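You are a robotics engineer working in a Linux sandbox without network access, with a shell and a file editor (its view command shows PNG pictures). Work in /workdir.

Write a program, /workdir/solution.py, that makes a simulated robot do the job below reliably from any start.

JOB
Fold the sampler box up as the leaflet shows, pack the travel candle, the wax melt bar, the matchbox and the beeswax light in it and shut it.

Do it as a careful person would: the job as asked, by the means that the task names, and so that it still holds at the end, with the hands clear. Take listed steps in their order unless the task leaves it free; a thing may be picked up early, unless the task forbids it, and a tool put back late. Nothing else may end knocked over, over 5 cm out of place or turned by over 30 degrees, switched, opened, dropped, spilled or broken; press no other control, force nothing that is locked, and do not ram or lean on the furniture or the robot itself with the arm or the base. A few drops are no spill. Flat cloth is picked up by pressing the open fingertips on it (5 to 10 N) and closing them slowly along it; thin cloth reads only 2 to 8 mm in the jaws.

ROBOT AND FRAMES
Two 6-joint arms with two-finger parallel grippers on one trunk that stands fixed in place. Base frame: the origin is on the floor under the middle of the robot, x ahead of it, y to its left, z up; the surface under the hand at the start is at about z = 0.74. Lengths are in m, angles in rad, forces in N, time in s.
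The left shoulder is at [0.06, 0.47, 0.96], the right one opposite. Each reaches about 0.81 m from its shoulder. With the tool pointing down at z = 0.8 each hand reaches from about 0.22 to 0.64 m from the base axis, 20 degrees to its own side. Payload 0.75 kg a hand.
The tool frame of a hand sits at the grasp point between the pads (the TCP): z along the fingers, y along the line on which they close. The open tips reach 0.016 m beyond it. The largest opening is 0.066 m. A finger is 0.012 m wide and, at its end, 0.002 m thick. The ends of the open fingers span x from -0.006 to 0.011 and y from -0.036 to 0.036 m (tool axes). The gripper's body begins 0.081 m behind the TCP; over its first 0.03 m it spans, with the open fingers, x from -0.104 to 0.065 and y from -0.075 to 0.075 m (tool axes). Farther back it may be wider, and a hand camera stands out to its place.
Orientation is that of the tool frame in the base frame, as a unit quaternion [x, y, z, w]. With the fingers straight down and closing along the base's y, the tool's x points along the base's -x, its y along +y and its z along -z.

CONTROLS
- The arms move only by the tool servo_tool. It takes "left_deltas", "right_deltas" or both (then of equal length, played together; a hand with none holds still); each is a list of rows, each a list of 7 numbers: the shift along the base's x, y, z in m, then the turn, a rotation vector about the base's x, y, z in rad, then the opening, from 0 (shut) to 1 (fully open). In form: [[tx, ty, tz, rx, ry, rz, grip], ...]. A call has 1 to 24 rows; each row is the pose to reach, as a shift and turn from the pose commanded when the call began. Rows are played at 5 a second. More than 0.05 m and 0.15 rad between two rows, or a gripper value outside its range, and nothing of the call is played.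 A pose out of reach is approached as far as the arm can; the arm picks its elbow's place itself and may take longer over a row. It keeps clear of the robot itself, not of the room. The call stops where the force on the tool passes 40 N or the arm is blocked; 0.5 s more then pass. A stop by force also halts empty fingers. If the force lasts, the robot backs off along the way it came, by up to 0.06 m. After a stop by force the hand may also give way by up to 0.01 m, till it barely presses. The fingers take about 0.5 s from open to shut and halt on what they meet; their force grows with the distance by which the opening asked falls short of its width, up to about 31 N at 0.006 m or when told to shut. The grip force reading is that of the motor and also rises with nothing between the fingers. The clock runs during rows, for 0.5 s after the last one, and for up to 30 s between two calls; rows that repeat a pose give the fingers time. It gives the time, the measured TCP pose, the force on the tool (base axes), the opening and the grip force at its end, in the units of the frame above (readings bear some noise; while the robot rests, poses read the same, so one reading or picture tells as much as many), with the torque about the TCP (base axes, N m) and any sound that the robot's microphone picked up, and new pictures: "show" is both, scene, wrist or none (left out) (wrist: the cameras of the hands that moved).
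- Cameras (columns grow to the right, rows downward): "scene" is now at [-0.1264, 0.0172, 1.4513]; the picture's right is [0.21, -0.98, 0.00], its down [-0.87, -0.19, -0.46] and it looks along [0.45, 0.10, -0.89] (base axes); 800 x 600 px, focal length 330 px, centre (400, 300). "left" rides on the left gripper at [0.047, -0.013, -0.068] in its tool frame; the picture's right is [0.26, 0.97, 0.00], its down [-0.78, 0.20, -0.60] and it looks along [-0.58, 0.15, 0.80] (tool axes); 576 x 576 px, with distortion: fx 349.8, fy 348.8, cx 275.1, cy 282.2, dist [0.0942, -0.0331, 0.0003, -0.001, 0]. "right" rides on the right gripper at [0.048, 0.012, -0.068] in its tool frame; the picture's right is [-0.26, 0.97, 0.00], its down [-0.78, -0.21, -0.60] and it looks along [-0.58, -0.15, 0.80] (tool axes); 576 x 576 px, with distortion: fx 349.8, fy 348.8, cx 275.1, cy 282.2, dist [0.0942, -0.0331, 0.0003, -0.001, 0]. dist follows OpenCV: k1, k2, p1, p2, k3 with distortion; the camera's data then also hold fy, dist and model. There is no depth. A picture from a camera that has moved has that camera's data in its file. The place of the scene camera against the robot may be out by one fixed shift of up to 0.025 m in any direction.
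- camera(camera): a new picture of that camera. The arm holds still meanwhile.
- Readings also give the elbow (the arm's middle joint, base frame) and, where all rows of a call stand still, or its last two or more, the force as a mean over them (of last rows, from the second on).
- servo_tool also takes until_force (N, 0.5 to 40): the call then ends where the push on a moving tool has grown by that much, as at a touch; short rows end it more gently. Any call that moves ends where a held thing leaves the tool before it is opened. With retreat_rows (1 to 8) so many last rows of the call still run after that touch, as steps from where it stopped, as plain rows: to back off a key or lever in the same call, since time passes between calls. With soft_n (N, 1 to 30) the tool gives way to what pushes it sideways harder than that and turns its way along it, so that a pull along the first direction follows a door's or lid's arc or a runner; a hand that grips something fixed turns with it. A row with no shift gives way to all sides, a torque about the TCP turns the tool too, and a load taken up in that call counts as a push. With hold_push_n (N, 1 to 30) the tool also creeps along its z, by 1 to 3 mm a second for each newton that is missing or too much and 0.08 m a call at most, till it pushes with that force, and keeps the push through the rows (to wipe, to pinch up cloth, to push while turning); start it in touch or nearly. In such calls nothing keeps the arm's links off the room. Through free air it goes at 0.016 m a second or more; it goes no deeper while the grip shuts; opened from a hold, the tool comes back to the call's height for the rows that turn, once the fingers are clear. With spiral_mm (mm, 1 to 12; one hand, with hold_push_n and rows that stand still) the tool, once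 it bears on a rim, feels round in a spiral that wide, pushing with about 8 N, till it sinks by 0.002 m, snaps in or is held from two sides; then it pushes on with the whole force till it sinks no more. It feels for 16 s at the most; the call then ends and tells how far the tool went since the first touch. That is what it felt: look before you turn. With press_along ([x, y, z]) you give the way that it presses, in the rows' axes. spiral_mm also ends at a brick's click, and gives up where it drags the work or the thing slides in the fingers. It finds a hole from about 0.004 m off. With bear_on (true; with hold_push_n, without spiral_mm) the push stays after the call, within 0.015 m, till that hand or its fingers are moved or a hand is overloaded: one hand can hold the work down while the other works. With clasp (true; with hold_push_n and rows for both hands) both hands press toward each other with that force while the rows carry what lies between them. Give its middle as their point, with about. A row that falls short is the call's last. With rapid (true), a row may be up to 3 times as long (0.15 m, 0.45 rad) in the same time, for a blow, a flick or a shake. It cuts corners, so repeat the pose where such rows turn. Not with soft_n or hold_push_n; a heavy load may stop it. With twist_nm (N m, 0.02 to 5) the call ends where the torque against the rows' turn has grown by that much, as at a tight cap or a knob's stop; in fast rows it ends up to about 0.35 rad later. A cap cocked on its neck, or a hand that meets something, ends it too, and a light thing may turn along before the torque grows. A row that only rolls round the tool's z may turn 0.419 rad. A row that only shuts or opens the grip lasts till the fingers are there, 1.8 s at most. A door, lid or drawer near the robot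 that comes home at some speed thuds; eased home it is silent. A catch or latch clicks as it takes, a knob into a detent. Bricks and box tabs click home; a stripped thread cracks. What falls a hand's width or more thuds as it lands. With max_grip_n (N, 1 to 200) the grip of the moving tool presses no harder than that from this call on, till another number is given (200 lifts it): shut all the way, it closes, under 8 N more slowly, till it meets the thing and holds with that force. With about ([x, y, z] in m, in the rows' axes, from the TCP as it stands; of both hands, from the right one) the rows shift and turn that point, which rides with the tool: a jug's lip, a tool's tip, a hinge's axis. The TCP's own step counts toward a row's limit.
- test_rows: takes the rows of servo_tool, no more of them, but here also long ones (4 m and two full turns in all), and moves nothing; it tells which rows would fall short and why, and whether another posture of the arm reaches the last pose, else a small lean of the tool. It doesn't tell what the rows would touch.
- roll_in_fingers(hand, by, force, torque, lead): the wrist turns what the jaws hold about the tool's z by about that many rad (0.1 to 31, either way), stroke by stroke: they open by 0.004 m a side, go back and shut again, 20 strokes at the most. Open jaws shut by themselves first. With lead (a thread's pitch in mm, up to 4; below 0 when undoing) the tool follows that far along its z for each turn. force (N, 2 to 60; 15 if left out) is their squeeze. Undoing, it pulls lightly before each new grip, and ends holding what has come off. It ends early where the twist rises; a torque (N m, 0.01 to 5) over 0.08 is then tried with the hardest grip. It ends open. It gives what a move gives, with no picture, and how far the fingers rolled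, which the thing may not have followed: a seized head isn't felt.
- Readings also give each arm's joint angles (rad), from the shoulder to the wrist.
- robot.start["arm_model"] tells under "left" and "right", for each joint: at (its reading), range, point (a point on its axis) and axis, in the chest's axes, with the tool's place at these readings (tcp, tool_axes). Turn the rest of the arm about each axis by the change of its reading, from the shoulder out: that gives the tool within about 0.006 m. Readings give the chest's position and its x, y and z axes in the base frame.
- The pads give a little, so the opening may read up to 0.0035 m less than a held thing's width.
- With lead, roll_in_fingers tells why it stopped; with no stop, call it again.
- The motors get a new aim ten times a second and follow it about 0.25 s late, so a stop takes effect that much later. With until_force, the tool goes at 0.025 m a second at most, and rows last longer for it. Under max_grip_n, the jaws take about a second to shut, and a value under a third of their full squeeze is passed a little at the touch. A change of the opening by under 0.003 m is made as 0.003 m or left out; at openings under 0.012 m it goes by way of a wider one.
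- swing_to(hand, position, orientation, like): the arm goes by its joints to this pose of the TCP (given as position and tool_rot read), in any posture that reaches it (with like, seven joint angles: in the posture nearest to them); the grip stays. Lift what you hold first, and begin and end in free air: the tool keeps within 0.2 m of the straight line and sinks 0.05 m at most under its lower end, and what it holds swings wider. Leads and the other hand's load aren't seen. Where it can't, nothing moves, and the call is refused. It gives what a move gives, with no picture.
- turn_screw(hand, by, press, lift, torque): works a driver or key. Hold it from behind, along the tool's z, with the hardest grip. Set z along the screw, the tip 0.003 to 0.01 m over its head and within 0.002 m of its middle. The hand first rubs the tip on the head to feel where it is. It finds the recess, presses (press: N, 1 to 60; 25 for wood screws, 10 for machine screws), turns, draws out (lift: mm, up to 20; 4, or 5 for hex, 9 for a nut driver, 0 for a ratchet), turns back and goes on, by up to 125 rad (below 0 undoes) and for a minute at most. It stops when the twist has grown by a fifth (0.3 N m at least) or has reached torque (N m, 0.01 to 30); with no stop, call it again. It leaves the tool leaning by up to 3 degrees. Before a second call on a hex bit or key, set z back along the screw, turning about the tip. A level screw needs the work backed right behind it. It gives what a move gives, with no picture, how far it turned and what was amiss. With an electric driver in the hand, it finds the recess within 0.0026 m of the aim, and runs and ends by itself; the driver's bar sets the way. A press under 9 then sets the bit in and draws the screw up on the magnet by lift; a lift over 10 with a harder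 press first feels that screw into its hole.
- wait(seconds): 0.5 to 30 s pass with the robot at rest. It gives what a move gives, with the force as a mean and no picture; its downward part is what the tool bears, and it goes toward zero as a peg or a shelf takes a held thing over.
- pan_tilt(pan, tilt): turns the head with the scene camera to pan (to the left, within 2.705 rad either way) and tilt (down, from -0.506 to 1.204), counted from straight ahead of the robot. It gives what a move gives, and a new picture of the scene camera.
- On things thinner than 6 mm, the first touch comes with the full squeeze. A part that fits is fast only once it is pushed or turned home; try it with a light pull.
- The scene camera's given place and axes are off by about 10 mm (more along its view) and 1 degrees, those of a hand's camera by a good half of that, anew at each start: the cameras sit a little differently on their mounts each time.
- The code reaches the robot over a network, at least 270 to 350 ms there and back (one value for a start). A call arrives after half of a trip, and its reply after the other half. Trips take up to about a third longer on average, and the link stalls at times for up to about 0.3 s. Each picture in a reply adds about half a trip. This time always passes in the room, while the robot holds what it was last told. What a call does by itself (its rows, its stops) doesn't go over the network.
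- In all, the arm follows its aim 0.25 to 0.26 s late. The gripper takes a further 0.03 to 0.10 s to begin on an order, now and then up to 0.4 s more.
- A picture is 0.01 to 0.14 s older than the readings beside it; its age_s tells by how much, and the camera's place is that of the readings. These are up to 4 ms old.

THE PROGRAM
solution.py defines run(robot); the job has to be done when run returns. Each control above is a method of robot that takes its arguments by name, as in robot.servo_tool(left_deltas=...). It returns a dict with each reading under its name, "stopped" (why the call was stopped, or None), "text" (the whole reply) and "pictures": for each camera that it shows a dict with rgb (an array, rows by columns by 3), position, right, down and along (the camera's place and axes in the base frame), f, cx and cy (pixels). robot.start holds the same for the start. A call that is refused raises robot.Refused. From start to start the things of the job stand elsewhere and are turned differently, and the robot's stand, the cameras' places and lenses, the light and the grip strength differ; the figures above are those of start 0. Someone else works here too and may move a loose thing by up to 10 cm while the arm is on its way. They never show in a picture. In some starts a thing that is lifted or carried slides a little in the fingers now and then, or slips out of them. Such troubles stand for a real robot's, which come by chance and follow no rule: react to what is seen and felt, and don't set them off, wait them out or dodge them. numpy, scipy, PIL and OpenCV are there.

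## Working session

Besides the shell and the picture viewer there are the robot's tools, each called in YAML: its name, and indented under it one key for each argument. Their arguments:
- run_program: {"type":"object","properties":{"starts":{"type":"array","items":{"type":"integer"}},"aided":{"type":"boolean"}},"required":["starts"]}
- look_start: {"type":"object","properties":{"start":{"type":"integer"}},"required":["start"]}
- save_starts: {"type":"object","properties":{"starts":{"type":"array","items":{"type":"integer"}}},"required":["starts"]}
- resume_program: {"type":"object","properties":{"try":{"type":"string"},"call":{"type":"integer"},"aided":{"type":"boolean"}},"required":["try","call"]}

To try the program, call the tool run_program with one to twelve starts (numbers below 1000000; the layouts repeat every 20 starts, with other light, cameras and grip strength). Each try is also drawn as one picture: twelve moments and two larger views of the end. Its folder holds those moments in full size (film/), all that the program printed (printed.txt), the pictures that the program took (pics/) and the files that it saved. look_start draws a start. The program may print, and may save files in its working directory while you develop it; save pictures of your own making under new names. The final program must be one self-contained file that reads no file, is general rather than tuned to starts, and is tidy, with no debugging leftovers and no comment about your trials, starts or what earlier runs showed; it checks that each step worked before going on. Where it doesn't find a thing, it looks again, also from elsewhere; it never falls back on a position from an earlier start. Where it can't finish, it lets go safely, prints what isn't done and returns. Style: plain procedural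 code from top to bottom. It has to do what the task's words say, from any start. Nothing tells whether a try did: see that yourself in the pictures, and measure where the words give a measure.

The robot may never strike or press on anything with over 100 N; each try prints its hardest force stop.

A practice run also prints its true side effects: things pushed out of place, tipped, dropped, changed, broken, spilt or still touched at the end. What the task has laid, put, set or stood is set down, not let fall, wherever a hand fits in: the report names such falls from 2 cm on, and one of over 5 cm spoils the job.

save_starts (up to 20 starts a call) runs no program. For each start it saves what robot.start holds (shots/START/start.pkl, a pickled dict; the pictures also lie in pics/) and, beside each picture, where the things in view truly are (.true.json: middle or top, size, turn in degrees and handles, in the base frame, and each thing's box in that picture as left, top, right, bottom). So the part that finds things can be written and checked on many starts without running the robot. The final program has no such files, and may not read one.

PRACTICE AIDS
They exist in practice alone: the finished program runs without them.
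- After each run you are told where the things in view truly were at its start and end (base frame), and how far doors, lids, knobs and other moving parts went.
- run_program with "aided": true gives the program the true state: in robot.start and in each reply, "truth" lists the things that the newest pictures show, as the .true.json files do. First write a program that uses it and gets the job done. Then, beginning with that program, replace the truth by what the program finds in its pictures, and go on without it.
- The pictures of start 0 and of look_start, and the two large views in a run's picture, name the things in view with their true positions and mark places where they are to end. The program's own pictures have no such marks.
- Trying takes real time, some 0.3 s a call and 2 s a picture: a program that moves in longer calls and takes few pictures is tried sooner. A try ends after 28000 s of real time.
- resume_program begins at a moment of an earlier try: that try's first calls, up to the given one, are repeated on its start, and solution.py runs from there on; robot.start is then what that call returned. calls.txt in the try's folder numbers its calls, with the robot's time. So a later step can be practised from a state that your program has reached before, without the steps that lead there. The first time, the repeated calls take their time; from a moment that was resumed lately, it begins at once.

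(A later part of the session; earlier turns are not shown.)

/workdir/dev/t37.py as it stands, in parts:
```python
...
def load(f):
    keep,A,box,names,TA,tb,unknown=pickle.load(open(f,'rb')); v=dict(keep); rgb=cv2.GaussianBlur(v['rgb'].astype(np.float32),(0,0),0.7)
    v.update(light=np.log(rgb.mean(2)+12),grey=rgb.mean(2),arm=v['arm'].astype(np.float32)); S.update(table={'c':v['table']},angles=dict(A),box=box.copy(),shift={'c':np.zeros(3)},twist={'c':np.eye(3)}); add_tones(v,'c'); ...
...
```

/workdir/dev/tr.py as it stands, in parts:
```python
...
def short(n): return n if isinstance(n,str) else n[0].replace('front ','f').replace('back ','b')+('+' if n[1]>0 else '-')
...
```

```bash
cd /workdir; cp dev/main.py dev/main_v4.py; cat > dev/t50.py <<'EOF'
import pickle,glob,sys
sys.path.insert(0,'/workdir/dev')
from tr import short
for s in (18,4,7,1):
    fs=sorted(glob.glob(f'/workdir/runs/097_start{s}/views/*.pkl')); acc={}
    for f in fs:
        c=int(f.split('/')[-1][:4]); keep,A,box,names,TA,tb,unk=pickle.load(open(f,'rb'))
        if TA.get('inner',0)>85 and TA.get('back',0)<5:
            for k,v in TA.items(): acc.setdefault(short(k),[]).append(v)
    print(s,{k:(min(v),max(v)) for k,v in acc.items() if k[:2] not in('wi','fl','li','ba')})
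EOF
python dev/t50.py; for s in 18 4 7 1; do echo == $s; grep -n "FAILED" runs/097_start$s/trace.txt | cut -c1-170 | head -6; done; sed -n '/== pack/,$p' runs/097_start1/trace.txt | cut -c1-190 | head -30
```

```text
18 {'front': (89.4, 89.5), 'top': (80.5, 85.1), 'inner': (94.0, 98.6), 'side+': (88.7, 89.0), 'fear+': (89.6, 89.7), 'side-': (88.7, 89.0), 'fear-': (89.6, 89.6), 'bear+': (79.2, 80.3), 'bear-': (85.3, 85.6)}
4 {'front': (89.4, 89.5), 'top': (80.9, 84.0), 'inner': (95.2, 98.2), 'side+': (88.6, 88.9), 'fear+': (89.6, 89.9), 'side-': (88.8, 88.9), 'fear-': (89.6, 89.6), 'bear+': (80.1, 81.2), 'bear-': (86.4, 86.6)}
7 {'front': (89.4, 89.5), 'top': (80.9, 87.3), 'inner': (91.8, 98.2), 'side+': (88.7, 89.1), 'fear+': (89.6, 89.9), 'side-': (88.8, 89.1), 'fear-': (89.6, 89.6), 'bear+': (79.6, 80.7), 'bear-': (84.7, 85.0)}
1 {'front': (89.4, 89.5), 'top': (81.9, 86.0), 'inner': (93.2, 97.1), 'side+': (88.8, 89.0), 'fear+': (89.6, 89.6), 'side-': (88.8, 89.0), 'fear-': (89.6, 89.6), 'bear+': (85.2, 85.4), 'bear-': (81.1, 81.3)}
== 18
173:#628 look l 0.59 FAILED r=(-1 -0 0) d=(1 -5 -1) lid=25/48 flap=87/59 T:back=58 bear+=87 bear-=87  !front=99/90 !top=91/83 !back=90/58 !bear+=80/87
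175:#628 look l 0.52 FAILED r=(0 -1 -1) d=(-5 -11 -0) lid=65/48 flap=64/59   !front=97/90 !top=89/83 !back=87/58 !bear+=80/87
177:#632 look r 0.46 FAILED r=(0 0 0) d=(-18 5 -1)  T:back=50 lid=42  !front=99/89 !top=88/83 !back=88/50 !lid=30/42 !flap=71/59 !bear+=81/86
179:#632 look r 0.29 FAILED r=(-0 0 -3) d=(6 -21 1)    !front=99/89 !top=88/83 !back=87/50 !lid=30/42 !flap=71/59 !bear+=80/86
180:#634 look r 0.51 FAILED r=(0 -0 -0) d=(8 6 0)    !front=99/89 !top=88/83 !back=87/50 !lid=31/42 !flap=71/59 !bear+=81/86
182:#634 look r 0.29 FAILED r=(-0 -0 3) d=(16 -19 2)    !front=99/89 !top=88/83 !back=87/50 !lid=30/42 !flap=71/59 !bear+=80/86
== 4
123:#490 look r 0.56 FAILED r=(0 0 1) d=(-0 3 2)    !top=90/82
125:#490 look r 0.15 FAILED r=(-0 0 2) d=(-7 1 -1)    !top=90/82
176:#652 look r 0.54 FAILED r=(0 1 1) d=(-15 1 -2)  T:back=50 lid=42  !top=89/82 !inner=92/97 !back=88/50 !lid=67/42 !bear+=81/86
178:#652 look r 0.48 FAILED r=(0 -0 2) d=(17 -23 2)    !top=89/82 !inner=92/97 !back=88/50 !lid=65/42
179:#654 look r 0.53 FAILED r=(0 0 0) d=(-14 -0 2)    !top=89/82 !inner=92/97 !back=87/50 !lid=65/42
181:#654 look r 0.53 FAILED r=(-0 -0 5) d=(23 -15 1)    !top=89/82 !inner=92/97 !back=87/50 !lid=65/42
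== 7
167:#629 look r 0.44 FAILED r=(-0 0 1) d=(-14 2 -2)  T:back=50 lid=43  !back=89/50 !lid=33/43 !flap=71/58 !fear+=79/90
169:#629 look r 0.29 FAILED r=(-0 -0 2) d=(2 -22 -2)    !back=88/50 !lid=33/43 !flap=71/58 !fear+=79/90
170:#631 look r 0.47 FAILED r=(0 0 0) d=(-15 -2 4)    !back=89/50 !lid=33/43 !flap=71/58 !fear+=79/90
172:#631 look r 0.28 FAILED r=(-0 0 2) d=(12 -7 -7)    !back=89/50 !lid=32/43 !flap=71/58 !fear+=79/90
173:#633 look r 0.46 FAILED r=(-0 0 0) d=(-15 -0 1)    !back=89/50 !lid=33/43 !flap=71/58 !fear+=79/90
175:#633 look r 0.23 FAILED r=(0 -0 2) d=(7 3 2)    !back=88/50 !lid=33/43 !flap=71/58 !fear+=79/90
== 1
124:#490 look r 0.44 FAILED r=(-0 -0 1) d=(2 -2 -3)   
126:#490 look r 0.14 FAILED r=(-0 -0 -0) d=(2 8 0)   
136:#511 look r 0.39 FAILED r=(-1 0 -0) d=(2 -1 -3)   
138:#511 look r 0.13 FAILED r=(-0 -0 -0) d=(-7 4 -0)   
#468 == pack wax melt bar t=1028 real=1559
#470 look r 0.94 r=(-1 0 -0) d=(2 2 -3)   
#480 look r 0.73 r=(0 -0 -0) d=(0 3 1)  T: box=(385 1 0 1) 
#483 spy bar (399 -397) err (1 1) -1
#485 spy bar (400 -398) err (2 -0) -1
#490 look r 0.44 FAILED r=(-0 -0 1) d=(2 -2 -3)   
#490 find_box 0.02 (471 91 11) 
#490 look r 0.14 FAILED r=(-0 -0 -0) d=(2 8 0)   
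#490 pack: the box is not seen
#499 find_box 0.95 (389 -3 0) 
#499 spy bar (400 -405) err (1 -3) -1
#499 spy matchbox (573 -370) err (5 -5) 1
#499 spy candle (307 -332) err (2 1) -0
#499 spy light (532 361) err (10 1) -21
#501 look r 0.91 r=(-0 0 -0) d=(-0 1 0)   
#504 spy bar (402 -400) err (3 2) -1
#506 spy bar (402 -402) err (3 -0) -1
#511 look r 0.39 FAILED r=(-1 0 -0) d=(2 -1 -3)   
#511 find_box 0.03 (459 90 11) 
#511 look r 0.13 FAILED r=(-0 -0 -0) d=(-7 4 -0)   
#511 pack: the box is not seen
#511 saved z
```

```bash
cd /workdir; python - <<'EOF'
import cv2,numpy as np
fs=['runs/097_start1/fit0480r.jpg','runs/097_start1/fit0490r.jpg','runs/097_start4/fit0490r.jpg','runs/099_start7/fit0605l.jpg']
ims=[cv2.resize(cv2.imread(f),None,fx=0.75,fy=0.75,interpolation=cv2.INTER_AREA) for f in fs]
cv2.imwrite('pics/m.png',np.vstack([np.hstack(ims[:2]),np.hstack(ims[2:])]))
EOF
sed -n 372,457p dev/main.py; sed -n 532,630p dev/main.py; sed -n 723,790p dev/main.py
```

```text
def flatten(view, image, centre, half, step):
    """A picture as seen from above on the table's plane: rows go along x and columns along y."""
    ticks = np.arange(-half, half + 1) * step
    points = np.stack(np.meshgrid(centre[0] + ticks, centre[1] + ticks, [TABLE], indexing="ij"), -1)[:, :, 0]
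    ahead = (points - view["p"]) @ view["R"][:, 2] > 0.6 * np.linalg.norm(points - view["p"], axis=-1)
    pixels = np.where(ahead[..., None], project(view, points), -9).astype(np.float32)
    return cv2.remap(image.astype(np.float32), pixels, None, cv2.INTER_LINEAR)


def mark_arms(view, camera):
    """Note where the robot covers the picture."""
    mask = np.zeros(view["grey"].shape, np.uint8)
    for hand in HANDS:
        for points in arm_parts(hand, hand == camera):
            depth = (points - view["p"]) @ view["R"][:, 2]
            if (depth > 0.006).sum() > 2:
                outline = cv2.convexHull(np.clip(project(view, points[depth > 0.006]), -9000, 9000).astype(np.int32))
                cv2.fillConvexPoly(mask, outline, 1)
                margin = 4 if hand == camera else 3 + 0.008 * view["focal"][0] / max(depth.mean(), 0.08)
                cv2.polylines(mask, [outline], True, 1, int(2 * margin))
    view["arm"] = mask.astype(np.float32)


def add_tones(view, camera):
    """Note how much redder and bluer than the table each pixel is, and how much brighter than its surroundings."""
    level = np.log(cv2.GaussianBlur(view["rgb"].astype(np.float32), (0, 0), 0.9) + 8)
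    red, blue, bright = level[..., 0] - level[..., 1], level[..., 2] - level[..., 1], level.mean(2)
    usable = (view["arm"] < 0.5) & (view["grey"] > 45)
    if camera not in S["table"]:
        flat = flatten(view, np.dstack([red, blue, usable]), (0.46, 0), 120, 0.004)[75:165]
        flat = flat[flat[..., 2] > 0.99]
        warmth = flat[:, 0] - flat[:, 1]
        S["table"][camera] = np.median(flat[warmth < np.percentile(warmth, 10) + 0.1, :2], 0)
    small = cv2.resize(np.dstack([bright * usable, usable]), None, fx=0.125, fy=0.125, interpolation=cv2.INTER_AREA)
    small = cv2.GaussianBlur(small, (0, 0), 0.005 * view["focal"][0] / (view["p"][2] - TABLE))
    around = cv2.resize(small[..., 0] / (small[..., 1] + 1e-4), bright.shape[::-1])
    view.update(red=red - S["table"][camera][0], blue=blue - S["table"][camera][1], bright=bright - around)
    view["warm"] = view["red"] - view["blue"]


def likeness(view, name):
    """From 1 where a pixel has the colour of a thing to -1 where it has not, and 0 where the picture cannot tell."""
    red, blue, bright = view["red"], view["blue"], view["bright"]
    margin = {
        "box": np.minimum(red - blue - 0.25, -blue - 0.6 * red - 0.03) / 0.08,
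        "table": np.minimum(0.075 - np.hypot(red, blue), 0.4 * (0.25 - np.abs(bright + 0.05))) / 0.02,
        "wax melt bar": np.minimum(red - 0.07, blue - 0.14) / 0.06,
        "matchbox": np.minimum(red + 0.5 * np.minimum(blue, 0) - 0.3, 0.12 - blue) / 0.08,
        "travel candle": np.minimum(bright - 0.15, 2 * (0.28 - np.abs(red - blue))) / 0.08,
        "beeswax light": (-blue - 0.43 - np.maximum(0, -0.3 * bright)) / 0.06,
    }[name]
    return np.clip(margin, -1, 1) * (view["arm"] < 0.5) * (view["grey"] > 28)


def corrected(view, x):
    """A view turned about its tool and shifted."""
    pivot, R = view.get("tcp", view["p"]), rot(x[:3])
    return dict(view, p=pivot + x[3:6] + R @ (view["p"] - pivot), R=R @ view["R"])


def hand_view(hand):
    """A picture of a hand's camera, placed by the calibrated mount and pose."""
    view = make_view(call("camera", camera=hand)["pictures"][hand])
    given_p, given_R = S["given"][hand]
    if hand not in S["mount"]:
        mount, agree = fit_mount(dict(view, p=given_p, R=given_R), S["reply"][hand + "_width"])
        if agree < 0.8:
            raise Failed(f"the {hand} camera does not show the fingertips clearly")
        S["mount"][hand] = mount
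    R = view["R"] @ given_R.T
    p, R = true_pose(hand, inverse(hand, joints(hand), view["p"] - R @ given_p, R)[0])
    view.update(p=p + R @ S["mount"][hand][0], R=R @ S["mount"][hand][1], tcp=p)
    mark_arms(view, hand)
    add_tones(view, hand)
    return view


def scene_view():
    view = corrected(make_view(call("camera", camera="scene")["pictures"]["scene"]), S["scene"])
    mark_arms(view, "scene")
    add_tones(view, "scene")
    return view


# ---------------------------------------------------------------- the box

def hidden(eye, points, own, frames):
    """Which points lie behind another panel."""
    covered = np.zeros(len(points), bool)
    for index, name in enumerate(NAMES):
        a, b = (eye - frames[1][index]) @ frames[0][index], (points - frames[1][index]) @ frames[0][index]
        face = CARD if a[2] > CARD / 2 else 0.0
        k = (face - a[2]) / (b[:, 2] - a[2] + 1e-12)
        hit = a[:2] + k[:, None] * (b[:, :2] - a[:2])
        outline = cv2.convexHull(PANELS[name]["outline"].astype(np.float32))[:, 0]
        sides = unit(np.roll(outline, -1, 0) - outline)
        depth = (sides[:, 0] * (hit[:, 1:] - outline[:, 1]) - sides[:, 1] * (hit[:, :1] - outline[:, 0])).min(1)
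        covered |= (own != index) & (k > 0) & (np.abs(b[:, 2] - face) > 0.001) & (k < 1) & (depth > -0.001)
    return covered


def visible_edges(view, angles, panels=None):
    """The edges that a view should show. The fluted cut faces, which run along y in the blank, count as dark lines."""
    panel, hinge, flat, along = [part if panels is None else part[np.isin(EDGES[0], panels)] for part in EDGES]
    frames = fold(angles)
    outward = np.cross(along, UP)
    sight = np.einsum("nij,ni->nj", frames[0][panel], view["p"] - frames[1][panel]) - flat
    distance, face = np.linalg.norm(sight, axis=1), np.sign(sight[:, 2])
    bend = np.where(hinge < 0, 0.0, np.array([angles.get(name, 0.0) for name in NAMES])[hinge])
    width = (hinge < 0) * (sight * outward).sum(1) / distance ** 2 * CARD * view["focal"][0]
    cut, fluted, broad = width > 0.8, np.abs(along[:, 1]) > 0.6, np.abs(sight[:, 2]) > 0.1 * distance
    line = cut & fluted & (width > 2.5)
    inset = np.where(face > 0, np.tan(np.radians(np.clip(bend, 0, 110)) / 2), 0)
    depth = np.where(line, 0, np.where(cut & ~fluted, -face, face))
    flat = flat + (UP * depth[:, None] - outward * inset[:, None]) * CARD / 2
    outward = np.where(cut[:, None], -face[:, None] * UP, outward)
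    points, along, outward = [np.einsum("nij,nj->ni", frames[0][panel], part) for part in (flat, along, outward)]
    points = points + frames[1][panel]
    pixels, normal = normals(view, points, along, outward)
    keep = ((hinge < 0) | (bend > 25)) & (broad | cut) & np.all((pixels > 4) & (pixels < np.array(view["grey"].shape[::-1]) - 5), 1)
    keep &= ((points - view["p"]) @ view["R"][:, 2] > 0.02) & (sample(view["arm"], pixels, 1.0) < 0.5)
    keep[keep] = ~hidden(view["p"], points[keep], panel[keep], frames)
    edges = dict(panel=panel, flat=flat, pixel=pixels, normal=normal, crease=hinge >= 0, dark=cut & fluted, line=line * width)
    return {key: value[keep] for key, value in edges.items()}


def edge_score(view, edges, offsets):
    """How much the picture looks like each edge, at some offsets across it."""
    normal, width = edges["normal"][:, None], edges["line"][:, None, None]
    pixels = edges["pixel"][:, None] + normal * offsets[:, None]
    step = sample(view["light"], pixels - normal, 4.5) - sample(view["light"], pixels + normal, 4.5)
    warm = sample(view["warm"], pixels - 2 * normal)
    score = np.where(edges["dark"][:, None], step, np.abs(step)) + 1.35 * np.maximum(warm - sample(view["warm"], pixels + 2 * normal), 0)
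    run = normal[..., ::-1] * [1, -1] * width
    middle, *sides = [np.mean([sample(view["light"], pixels + across * normal + k * run, 4.5) for k in (-0.6, -0.3, 0, 0.3, 0.6)], 0)
                      for across in (0, 0.5 * width + 1, -0.5 * width - 1)]
    ridge = 0.7 * np.minimum(*sides) + 0.3 * np.maximum(*sides) - middle
    score = np.where(width[..., 0] > 0, ridge * (sample(view["warm"], pixels) > 0.12), score * (warm > 0.18))
    return score * (sample(view["arm"], pixels + normal, 1.0) < 0.5)


# How far a view may be out before and after its camera is set right: turns about x, y and z, then shifts along them.
LOOSE, TIGHT = (0.06, 0.06, 0.08, 0.025, 0.025, 0.012), (0.01, 0.01, 0.04, 0.01, 0.01, 0.004)


def fit_box(view, known, free, start, slack, reaches, panels=None):
    """Fit the view's pose and some hinge angles (free gives how far each may be out) to the card's edges.

    Returns the view's correction (turn about the tool, shift), the angles, each panel's edge points (found, expected) and a merit."""
    prior = np.r_[slack, list(free.values())]
    floor = np.r_[[-np.inf] * 6, [-known.get(name, 0.0) - 60 * (name in EARS) for name in free]]

    def unpack(x):
        return corrected(view, x), {**known, **{name: known.get(name, 0.0) + change for name, change in zip(free, x[6:])}}

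    x = np.maximum(np.r_[start[:6], np.zeros(len(free))], floor)
    for reach in reaches:
        edges = visible_edges(*unpack(x), panels)
        panel, normal = edges["panel"], edges["normal"]
        if len(panel) < 12:
            return x, dict(known), np.zeros((len(NAMES), 2)), -np.inf
        offsets = np.arange(-reach - 1, reach + 1.1, 0.5)
        offset, height = peak(edge_score(view, edges, offsets), offsets, reach)
        found = edges["pixel"] + normal * offset[:, None]
        weight = np.clip((height - 0.05) / 0.15, 0, 1) * np.where(edges["crease"], 0.4, 1.0)

        def misfit(x):
            moved, angles = unpack(x)
            R, t = fold(angles)
            return ((project(moved, np.einsum("nij,nj->ni", R[panel], edges["flat"]) + t[panel]) - found) * normal).sum(1)

        error = misfit(x)
        slopes = np.stack([(misfit(x + d) - error) / 0.01 for d in np.diag(prior) * 0.01], 1)
        for _ in range(4):
            w, jac = weight / (1 + (error / (0.3 * reach)) ** 2) / (0.6 * reach) ** 2, slopes.copy()
            for _ in range(4):
                step = np.linalg.solve(jac.T @ (jac * w[:, None]) + np.eye(len(x)), jac.T @ (w * error) + x / prior)
                jac[:, (x <= floor + 0.2) & (x - prior * step < floor)] = 0
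            x = np.maximum(x - prior * step, floor)
            error = misfit(x)
    hit = (weight > 0) & (np.abs(error) < 1.2 + 0.15 * edges["line"])
    counts = np.stack([np.bincount(panel, use * np.where(edges["crease"], 0.3, 1.0), len(NAMES)) for use in (hit, hit | ~edges["crease"])], 1)
    return x, unpack(x)[1], counts, counts.sum(0) @ [1.5, -0.5] - 0.25 * ((x / prior)[6:] ** 2).sum()


def ring(corners, radius):
    angles = 2 * np.pi * (np.arange(corners) + 0.5) / corners
    return radius * np.c_[np.cos(angles), np.sin(angles)]


# Shape is the part that shows the colour; grips are the ways to close the fingers, as turn from its x axis and width.
ITEMS = {
    "wax melt bar": dict(shape=prism(ring(4, 2 ** 0.5) * [0.0375, 0.021], 0, 0.019), radius=0.043, period=180, grips=[(90, 0.042)]),
    "matchbox": dict(shape=prism(ring(4, 2 ** 0.5) * [0.0265, 0.018], 0, 0.017), radius=0.032, period=180, grips=[(90, 0.036), (0, 0.053)]),
    "travel candle": dict(shape=prism(ring(16, 0.0235), 0.021, 0.021), radius=0.027, period=1, grips=[(a, 0.054) for a in range(0, 180, 15)]),
    "beeswax light": dict(shape=prism(ring(6, 0.023), 0, 0.018), radius=0.023, period=60, grips=[(a, 0.040) for a in (0, 60, 120)]),
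}


def shadow(view, parts, place):
    """Where convex parts, standing at a place (x, y, turn), hide the table's plane from a camera."""
    outlines = []
    for part in parts:
        points = part @ rot(place[2] * UP).T + [*place[:2], TABLE] - view["p"]
        outlines.append((view["p"] + points * ((TABLE - view["p"][2]) / np.minimum(points[:, 2:], -0.02)))[:, :2])
    return outlines


def paint(outlines, centre, half, step):
    image = np.zeros((2 * half + 1,) * 2, np.uint8)
    for outline in outlines:
        corners = np.round(16 * ((outline - centre[:2]) / step + half)).astype(np.int32)[:, ::-1]
        cv2.fillConvexPoly(image, cv2.convexHull(np.ascontiguousarray(corners)), 1, shift=4)
    return image


def locate(view, name, parts, guess, reach, turns, step):
    """The place near a guess at which a shape matches a colour best, and how well (1 at most)."""
    size = int(max(np.abs(outline - guess[:2]).max() for a in turns for outline in shadow(view, parts, guess + a * UP)) / step) + 7
    margin = int(reach / step)
    flat, best = flatten(view, likeness(view, name), guess, size + margin, step), (-1.0, guess)
    for angle in turns:
        inside = paint(shadow(view, parts, guess + angle * UP), guess, size, step)
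        border = cv2.dilate(inside, np.ones((3, 3)), iterations=5) - inside
        votes = cv2.matchTemplate(flat, (0.6 * inside / inside.sum() - 0.4 * border / border.sum()).astype(np.float32), cv2.TM_CCORR)
        at = np.unravel_index(votes.argmax(), votes.shape)
        best = max(best, (votes[at], guess + np.r_[(np.array(at) - margin) * step, angle]), key=lambda entry: entry[0])
    return best[1], best[0]


def find_item(view, name, guess, reach):
    """An item's place and turn in a picture, or None."""
    item = ITEMS[name]
    place = locate(view, name, [item["shape"]], guess, reach, np.radians(np.arange(0, item["period"], 30)), 0.003)[0]
    for turns in (np.arange(0, item["period"], 12), np.arange(-9, 10, 3) if item["period"] > 1 else [0]):
        place, score = locate(view, name, [item["shape"]], place, 0.012, np.radians(turns), 0.0012)
    return place if score > 0.5 else None


def box_parts():
    """The panels as they are folded, in the box frame."""
    origin, axes = box_frame()
    return [(corners - origin) @ axes for corners in panel_corners(S["angles"])]


def find_box(view, guess, reach, turn_by):
    """The box's place and turn in a picture, and how well it matches."""
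    parts = box_parts()
    place = locate(view, "box", parts, guess, reach, np.radians(np.arange(-turn_by, turn_by + 1, 4)), 0.006)[0]
    return locate(view, "box", parts, place, 0.02, np.radians(np.arange(-3, 3.1, 1)), 0.0025)


def look(hand, unknown=None, first=False):
```

View /workdir/pics/m.png

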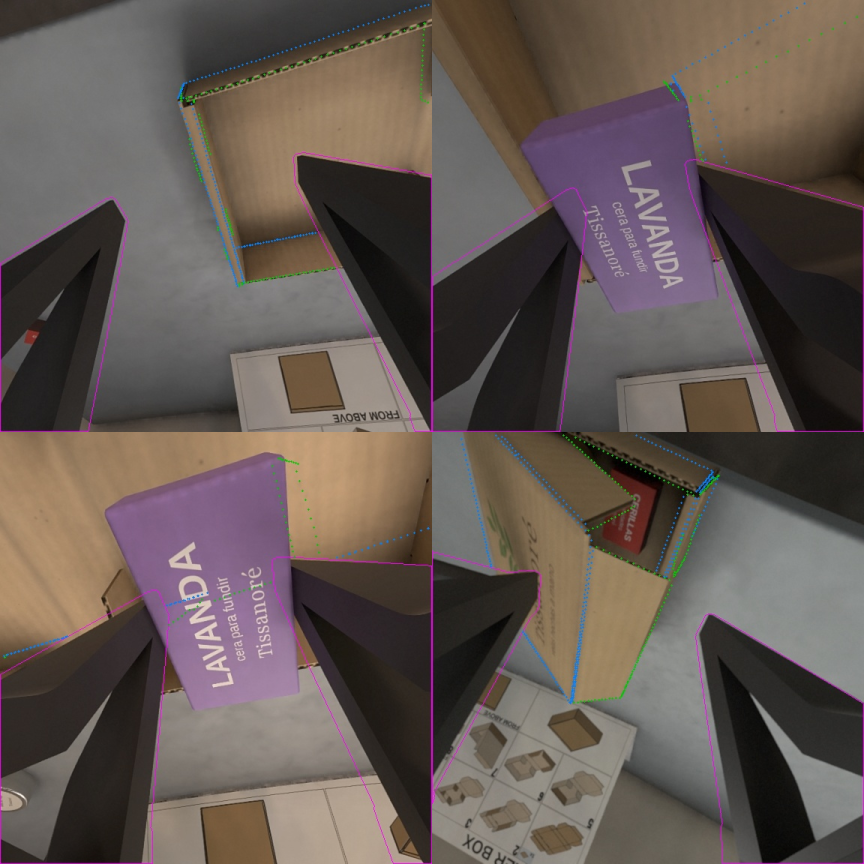

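```bash
cd /workdir; sed -n 349,371p dev/main.py; for s in 9 12; do echo == $s; sed -n '/== roll_front/,$p' runs/097_start$s/trace.txt | cut -c1-200 | grep -v "FAILED\|find_box" | head -42; done
```

```text
def block(near, far):
    """Points along the edges of a block between two rectangles, each given as x from, x to, y from, y to and z in mm."""
    ends = [[(x0, y0, z), (x1, y0, z), (x1, y1, z), (x0, y1, z)] for x0, x1, y0, y1, z in (near, far)]
    return np.linspace(*np.array(ends) / 1000, 10).reshape(-1, 3)


FINGER = [block((-2, 7.9, 0, 2.1, 16), (-26, 22, 5, 28, -50)), block((-24, 24, 4, 25, -44), (-30, 30, 4, 25, -56)),
          block((-30, 30, 4, 25, -56), (-22, 22, 3, 24, -81))]
PALM = [block((-26, 26, -76, 76, -81), (-26, 26, -76, 76, -108)), block((-48, 28, -28, 28, -92), (-48, 28, -28, 28, -200)),
        block((26, 65, -24, 24, -76), (26, 65, -24, 24, -102)), block((-130, -48, -22, 22, -100), (-130, -48, -22, 22, -148))]


def arm_parts(hand, fingers_only=False):
    """Convex pieces that cover an arm, as points in the base frame."""
    q, half = joints(hand), S["reply"][hand + "_width"] / 2
    p, R = true_pose(hand, q)
    parts = [(points + [0, half, 0]) * [1, s, 1] for points in FINGER for s in (1, -1)]
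    parts = [p + points @ R.T for points in parts + ([] if fingers_only else PALM)]
    shoulder, elbow, wrist = forward(hand, q)[2][[1, 2, 4]]
    cube = block((-40, 40, -40, 40, -40), (-40, 40, -40, 40, 40))
    return parts + ([] if fingers_only else [np.vstack([cube + a, cube + b]) for a, b in ((shoulder, elbow), (elbow, wrist))])


== 9
#269 == roll_front t=613 real=917
#271 look r 0.96 r=(0 -0 -0) d=(-0 -1 0)   
#275 look r 0.83 r=(0 -0 0) d=(-1 0 -1)   
#282 look l 0.94 r=(0 1 0) d=(3 3 1) front=0/0 top=1/-0 inner=0/0  
#289 look l 0.94 r=(-0 0 -0) d=(1 2 2) front=0/-0 top=3/6 inner=3/1  
#296 look l 0.93 r=(0 -0 -0) d=(0 0 1) front=28/28 top=9/8 inner=4/3  
#300 raise_front l tip=(4 -131 70) miss=(-3 -1 -1) F=(1 -2 -4) w=0 T:front=50 top=11
#302 raise_front l tip=(6 -85 88) miss=(-2 -1 0) F=(5 -5 2) w=0 T:front=81 top=14 inner=6 fear+=88
#304 raise_front l tip=(6 -56 77) miss=(-6 -3 3) F=(5 -8 3) w=0 T:front=91 top=34 inner=15 side+=83 fear+=94 fear-=96
#306 raise_front l tip=(5 -48 52) miss=(-2 3 6) F=(7 -5 5) w=0 T:front=88 top=82 side+=88 side-=88 fear-=94
#308 raise_front l tip=(5 -53 36) miss=(2 8 8) F=(-1 7 6) w=0 T:top=97 inner=32 side+=90 fear+=90 side-=90 fear-=90
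#312 look l 0.94 r=(0 -0 -0) d=(-0 -0 -2) front=48/49 top=55/56 inner=20/18 T:side+=85 fear+=84 side-=86 fear-=87 
#316 roll l tip=(4 -75 60) miss=(-2 -2 -2) F=(1 -3 -4) w=66 T:front=69 fear+=86
#318 roll l tip=(5 -62 64) miss=(-5 -5 -2) F=(5 -8 4) w=66 T:front=88 fear+=93 fear-=91
#320 go l tip=(5 -61 47) miss=(-5 -5 1) F=(3 -8 3) w=44 T:front=91 top=65 inner=21 fear+=97 fear-=97 box=(409 -27 0 -180)
#322 go l tip=(5 -63 44) miss=(-5 -2 7) F=(6 -11 7) w=39 T:inner=36
#324 go l tip=(5 -66 32) miss=(-3 1 5) F=(6 -8 4) w=35 T:top=95 inner=31 side+=90 fear+=92 side-=90 fear-=92
#327 go l tip=(4 -73 16) miss=(-3 2 7) F=(-2 4 7) w=26 T:top=98 inner=59 fear+=91 fear-=91 box=(409 -24 0 -180)
#329 go l tip=(3 -75 15) miss=(-2 3 8) F=(-7 10 -0) w=23 T:front=89 top=95 inner=65
#331 go l tip=(3 -80 16) miss=(-1 5 8) F=(-7 10 0) w=17 T:top=80 inner=87 box=(409 -21 0 180)
#333 go l tip=(3 -81 15) miss=(-4 7 19) F=(1 1 5) w=10 T:top=70 inner=107
#335 go l tip=(5 -86 1) miss=(-4 4 8) F=(-3 6 14) w=11 T: box=(408 -18 1 180)
#337 go l tip=(6 -86 1) miss=(-4 4 8) F=(-3 5 13) w=11 
#339 roll l tip=(5 -87 1) miss=(-1 -1 1) F=(-6 8 -4) w=19 
#342 roll front: the inner wall's tabs have not clicked home
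#346 spy bar (369 -473) err (-1 3) 1
#346 spy matchbox (491 -413) err (1 0) 0
#346 spy candle (664 -227) err (4 2) 0
#346 spy light (696 326) err (3 4) -18
#350 look r 0.61 r=(0 -0 0) d=(-2 -1 1)    !top=55/70 !inner=20/108 !fear+=83/90
#358 look r 0.61 r=(0 0 -1) d=(-1 -2 1)  T:side+=88 box=(412 -26 1 -180)  !top=55/70 !inner=20/108 !fear+=84/90
#362 look r 0.74 r=(-0 0 1) d=(-0 4 -1)    !front=48/90 !top=55/70 !inner=20/108 !fear+=84/90
#369 look l 0.61 r=(-0 0 3) d=(-3 -23 0) front=51/90 top=56/70 inner=19/108  
#373 roll l tip=(7 -72 62) miss=(0 -1 -1) F=(1 -1 -4) w=66 
#375 roll l tip=(5 -65 62) miss=(-4 -8 -5) F=(7 -18 6) w=66 
#377 go l tip=(3 -66 43) miss=(-7 -9 -3) F=(5 -11 1) w=44 T: box=(412 -30 0 180)
#379 go l tip=(3 -67 37) miss=(-6 -6 0) F=(6 -12 2) w=40 
#381 go l tip=(4 -69 29) miss=(-4 -2 2) F=(9 -13 2) w=36 T:top=63 inner=71
#384 go l tip=(6 -74 10) miss=(-1 1 1) F=(-2 3 3) w=25 T:top=73 inner=90
#386 go l tip=(5 -78 8) miss=(-1 1 0) F=(-9 11 -3) w=18 T:top=74 inner=96 box=(412 -31 3 -180) tilt=1
#388 go l tip=(4 -84 9) miss=(-1 1 1) F=(-5 7 0) w=9 T:top=72 inner=109 back=2 box=(413 -28 3 180) tilt=2
#390 go l tip=(6 -85 4) miss=(-2 3 8) F=(-7 8 1) w=8 T:back=-1 box=(411 -27 3 180) tilt=2
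== 12
#262 == roll_front t=580 real=882
#264 look l 0.97 r=(0 -0 0) d=(-0 1 1)   
#268 look l 0.99 r=(0 -0 -0) d=(-1 0 -1)   
#273 look r 0.89 r=(-0 0 -0) d=(2 -3 0) front=0/0 top=0/-0 inner=0/0  
#281 look r 0.89 r=(-0 0 0) d=(2 -2 1) front=0/-0 top=3/5 inner=1/-1 T: box=(410 22 0 0) 
#291 look r 0.87 r=(-0 0 0) d=(1 -1 1) front=26/27 top=15/11 inner=0/2 T:side-=83 
#295 raise_front r tip=(-7 -132 69) miss=(-1 -1 -2) F=(-1 -2 -5) w=0 T:front=48 top=14
#297 raise_front r tip=(-7 -84 87) miss=(1 -1 -1) F=(-4 -6 2) w=0 T:front=81 top=17 inner=5 fear-=88
#299 raise_front r tip=(-8 -55 77) miss=(4 -3 3) F=(-5 -7 4) w=0 T:front=92 top=37 inner=13 fear+=103 side-=82 fear-=99
#301 raise_front r tip=(-7 -46 55) miss=(0 4 10) F=(-6 -6 8) w=0 T:top=54 inner=39 fear+=97 side-=84 fear-=97
#303 raise_front r tip=(-5 -53 35) miss=(-2 7 7) F=(-0 5 8) w=0 T:front=88 top=52 inner=85 side+=85 fear+=89 side-=85 fear-=89
#307 look r 0.90 r=(-1 -0 0) d=(-1 3 -2) front=48/50 top=46/28 inner=33/50 T:fear+=88 fear-=83 
#311 roll r tip=(-5 -75 61) miss=(2 -2 -1) F=(-1 -2 -5) w=66 T:front=66 side-=83 fear-=85
#313 roll r tip=(-5 -60 65) miss=(4 -3 -2) F=(-6 -8 2) w=66 T:front=90 fear+=91 fear-=91
#315 go r tip=(-6 -60 47) miss=(4 -4 0) F=(-6 -10 2) w=42 T:top=33 inner=61 side+=84 fear+=94 fear-=94
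#317 go r tip=(-6 -61 41) miss=(3 -1 4) F=(-6 -8 4) w=39 T:top=38 inner=74
#319 go r tip=(-6 -63 38) miss=(2 4 11) F=(-6 -8 7) w=36 T:inner=88
#321 STOP stopped in row 5 (right hand): the held thing left the tool; the comma
#323 go r tip=(-6 -77 6) miss=(1 -2 -3) F=(0 0 4) w=27 T:top=46 inner=109 side+=87 fear+=90 side-=87 fear-=90 box=(409 15 0 0)
#325 go r tip=(-6 -79 4) miss=(-0 -0 -3) F=(7 10 0) w=20 T:inner=118
#327 go r tip=(-6 -86 4) miss=(-1 -1 -4) F=(8 10 0) w=10 T:top=58 inner=122
#329 go r tip=(-7 -86 3) miss=(2 2 7) F=(6 7 3) w=8 T: box=(408 14 6 0) tilt=4
#331 go r tip=(-6 -85 2) miss=(3 4 9) F=(-1 0 14) w=9 T:top=60 inner=119 box=(408 14 1 0)
#333 go r tip=(-6 -85 2) miss=(3 4 9) F=(-1 1 16) w=9 
#335 roll r tip=(-5 -84 3) miss=(1 1 1) F=(-1 -1 -3) w=20 T:top=51 inner=115 box=(409 11 1 0)
#338 roll front: the inner wall's tabs have not clicked home
#343 roll front: the box is not seen
#343 saved z
```

```bash
cd /workdir; for s in 18 4 7 1; do echo == $s; sed -n '/== roll_front/,/== fold_wings/p' runs/097_start$s/trace.txt | cut -c1-150 | grep  "raise_front\| go \|heard" | sed 's/raise_front/rf/; s/miss=/m/; s/tip=//; s/box=.*//' | tail -n +3; done; sed -n '/== roll_front/,$p' runs/097_start9/trace.txt | cut -c1-150 | tail -8
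```

```text
== 18
#292 rf l (6 -55 77) m(-5 -2 2) F=(5 -9 4) w=0 T:front=91 top=36 inner=12 fear+=95 fear-=101
#294 rf l (6 -47 53) m(-2 3 7) F=(5 -6 5) w=0 T:front=88 top=81 side+=88 side-=88 fear-=94
#296 rf l (6 -52 35) m(3 8 7) F=(-1 6 7) w=0 T:top=97 inner=31 side+=90 fear+=90 side-=90 fear-=90
#309 go l (7 -61 48) m(-3 -5 1) F=(5 -9 2) w=44 T:front=91 top=64 inner=21 side+=85 fear+=98 fear-=98
#311 go l (6 -63 44) m(-3 -3 7) F=(6 -10 7) w=39 T:inner=37
#313 go l (6 -67 34) m(-2 -1 7) F=(5 -9 4) w=35 T:top=93 inner=31 side+=90 fear+=93 side-=90 fear-=93
#316 go l (6 -73 16) m(-1 2 7) F=(-2 2 7) w=25 T:top=98 inner=56 fear+=91 fear-=91 
#318 go l (6 -77 14) m(-1 1 6) F=(-1 4 -2) w=21 T:front=89 top=87 inner=76 fear-=90
#320 go l (5 -82 14) m(0 2 6) F=(-6 11 0) w=9 T:top=72 inner=108
#322 go l (5 -83 13) m(-4 5 17) F=(-6 8 6) w=9 T: 
#323 heard: click, click
#324 go l (5 -82 12) m(-5 7 19) F=(-1 4 17) w=9 T:top=81 inner=100 
#326 go l (5 -82 11) m(-5 6 18) F=(-1 2 17) w=9 T: 
== 4
#313 rf l (6 -55 78) m(-5 -2 4) F=(5 -7 5) w=0 T:front=91 top=35 inner=14 fear+=94 fear-=96
#315 rf l (6 -48 52) m(-1 3 7) F=(6 -5 4) w=0 T:front=86 top=83 side+=88 fear+=92 side-=88 fear-=92
#317 rf l (6 -52 37) m(4 8 9) F=(-1 6 7) w=0 T:top=86 inner=44 side+=90 fear+=89 side-=90 fear-=89
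#329 go l (5 -62 48) m(-5 -5 1) F=(4 -9 3) w=42 T:top=58 inner=28 fear+=98 fear-=99
#331 go l (5 -63 44) m(-4 -2 7) F=(7 -10 6) w=39 T:inner=47 fear-=98
#333 go l (5 -67 32) m(-2 -0 5) F=(6 -8 4) w=35 T:top=84 inner=45 side+=89 fear+=93 side-=89 fear-=93
#336 go l (5 -72 15) m(-1 3 5) F=(-1 3 6) w=27 T:top=98 inner=58 fear+=91 fear-=91
#338 go l (4 -75 14) m(-2 3 7) F=(-7 9 -1) w=21 T:front=89 top=88 inner=74 fear+=90 fear-=90
#340 go l (4 -82 15) m(-1 3 7) F=(-8 11 0) w=9 T:top=70 inner=110
#342 go l (4 -82 15) m(-4 6 18) F=(-3 5 8) w=8 T: 
#343 heard: click, click
#344 go l (5 -85 4) m(-4 5 11) F=(-2 4 10) w=9 T:top=81 inner=99 
#346 go l (5 -85 3) m(-4 5 10) F=(-3 5 10) w=9 T: 
== 7
#301 rf l (7 -55 78) m(-4 -2 4) F=(4 -7 5) w=0 T:front=91 top=33 inner=17 fear+=94 fear-=98
#303 rf l (7 -47 53) m(-0 4 8) F=(5 -4 6) w=0 T:front=89 top=77 side+=87 side-=87 fear-=95
#305 rf l (7 -53 36) m(4 8 8) F=(-1 7 6) w=0 T:front=87 top=91 inner=42 side+=90 fear+=89 side-=90 fear-=89
#317 go l (6 -62 48) m(-5 -5 1) F=(3 -9 2) w=42 T:top=56 inner=33 fear+=98 fear-=102
#319 go l (5 -62 45) m(-4 -2 8) F=(5 -9 8) w=39 T:inner=48 side+=84 fear-=99
#321 go l (6 -66 31) m(-2 1 4) F=(4 -7 4) w=35 T:top=89 inner=42 side+=89 fear+=92 side-=89 fear-=92
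#325 go l (7 -74 11) m(0 1 1) F=(5 -3 8) w=27 T:top=97 inner=61 fear+=90 fear-=90 
#327 go l (4 -77 12) m(-2 2 4) F=(-3 6 0) w=20 T:front=89 top=84 inner=82
#329 go l (5 -83 11) m(-0 2 3) F=(-6 9 -0) w=9 T:top=74 inner=107
#331 go l (5 -83 10) m(-3 5 14) F=(-3 4 8) w=8 T: 
#332 heard: click, click
#333 go l (6 -85 2) m(-3 4 9) F=(-3 4 15) w=9 T:top=81 inner=99 
#335 go l (6 -85 2) m(-3 4 9) F=(-2 4 17) w=9 
== 1
#311 rf r (-8 -56 76) m(3 -3 1) F=(-4 -10 4) w=0 T:front=91 top=40 inner=13 fear+=98 fear-=94
#313 rf r (-8 -48 52) m(0 3 7) F=(-5 -6 6) w=0 T:top=82 side+=88 side-=88 fear-=96
#315 rf r (-7 -55 34) m(-4 5 6) F=(-0 4 8) w=0 T:front=89 top=98 inner=38 side+=90 fear+=90 side-=90 fear-=90
#328 go r (-4 -61 46) m(6 -4 -1) F=(-4 -9 3) w=44 T:top=67 inner=27 fear+=97 fear-=97
#330 go r (-4 -62 40) m(5 -2 3) F=(-4 -10 5) w=40 T:top=75 inner=36 fear+=95 side-=88 fear-=95
#332 go r (-5 -65 31) m(3 1 4) F=(-5 -7 4) w=35 T:top=96 side+=90 fear+=92 side-=90 fear-=92
#335 go r (-5 -72 16) m(2 3 6) F=(3 4 9) w=27 T:top=98 inner=58
#337 go r (-5 -74 15) m(1 5 8) F=(7 11 2) w=22 T:front=89 top=89 inner=74 fear+=90 fear-=90
#339 go r (-5 -81 15) m(-0 4 7) F=(7 10 1) w=10 T:top=69 inner=109 side+=88 side-=88
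#341 go r (-4 -82 15) m(5 5 18) F=(1 3 11) w=8 T:top=72 
#342 heard: click, click
#343 go r (-5 -83 4) m(5 5 11) F=(2 4 15) w=9 T:top=82 inner=98
#345 go r (-5 -83 4) m(5 5 11) F=(2 2 15) w=9 
#386 go l tip=(5 -78 8) miss=(-1 1 0) F=(-9 11 -3) w=18 T:top=74 inner=96 box=(412 -31 3 -180) tilt=1
#388 go l tip=(4 -84 9) miss=(-1 1 1) F=(-5 7 0) w=9 T:top=72 inner=109 back=2 box=(413 -28 3 180) tilt=2
#390 go l tip=(6 -85 4) miss=(-2 3 8) F=(-7 8 1) w=8 T:back=-1 box=(411 -27 3 180) tilt=2
#392 go l tip=(6 -85 3) miss=(-3 4 11) F=(5 -5 13) w=8 T:top=74 inner=107 box=(411 -27 2 180) tilt=1
#394 go l tip=(6 -85 3) miss=(-3 4 11) F=(4 -5 14) w=8 T: box=(411 -27 2 180) tilt=1
#396 roll l tip=(6 -83 8) miss=(-1 2 5) F=(1 1 -3) w=20 T:top=76 inner=103
#399 roll front: the inner wall's tabs have not clicked home
#399 saved z
```

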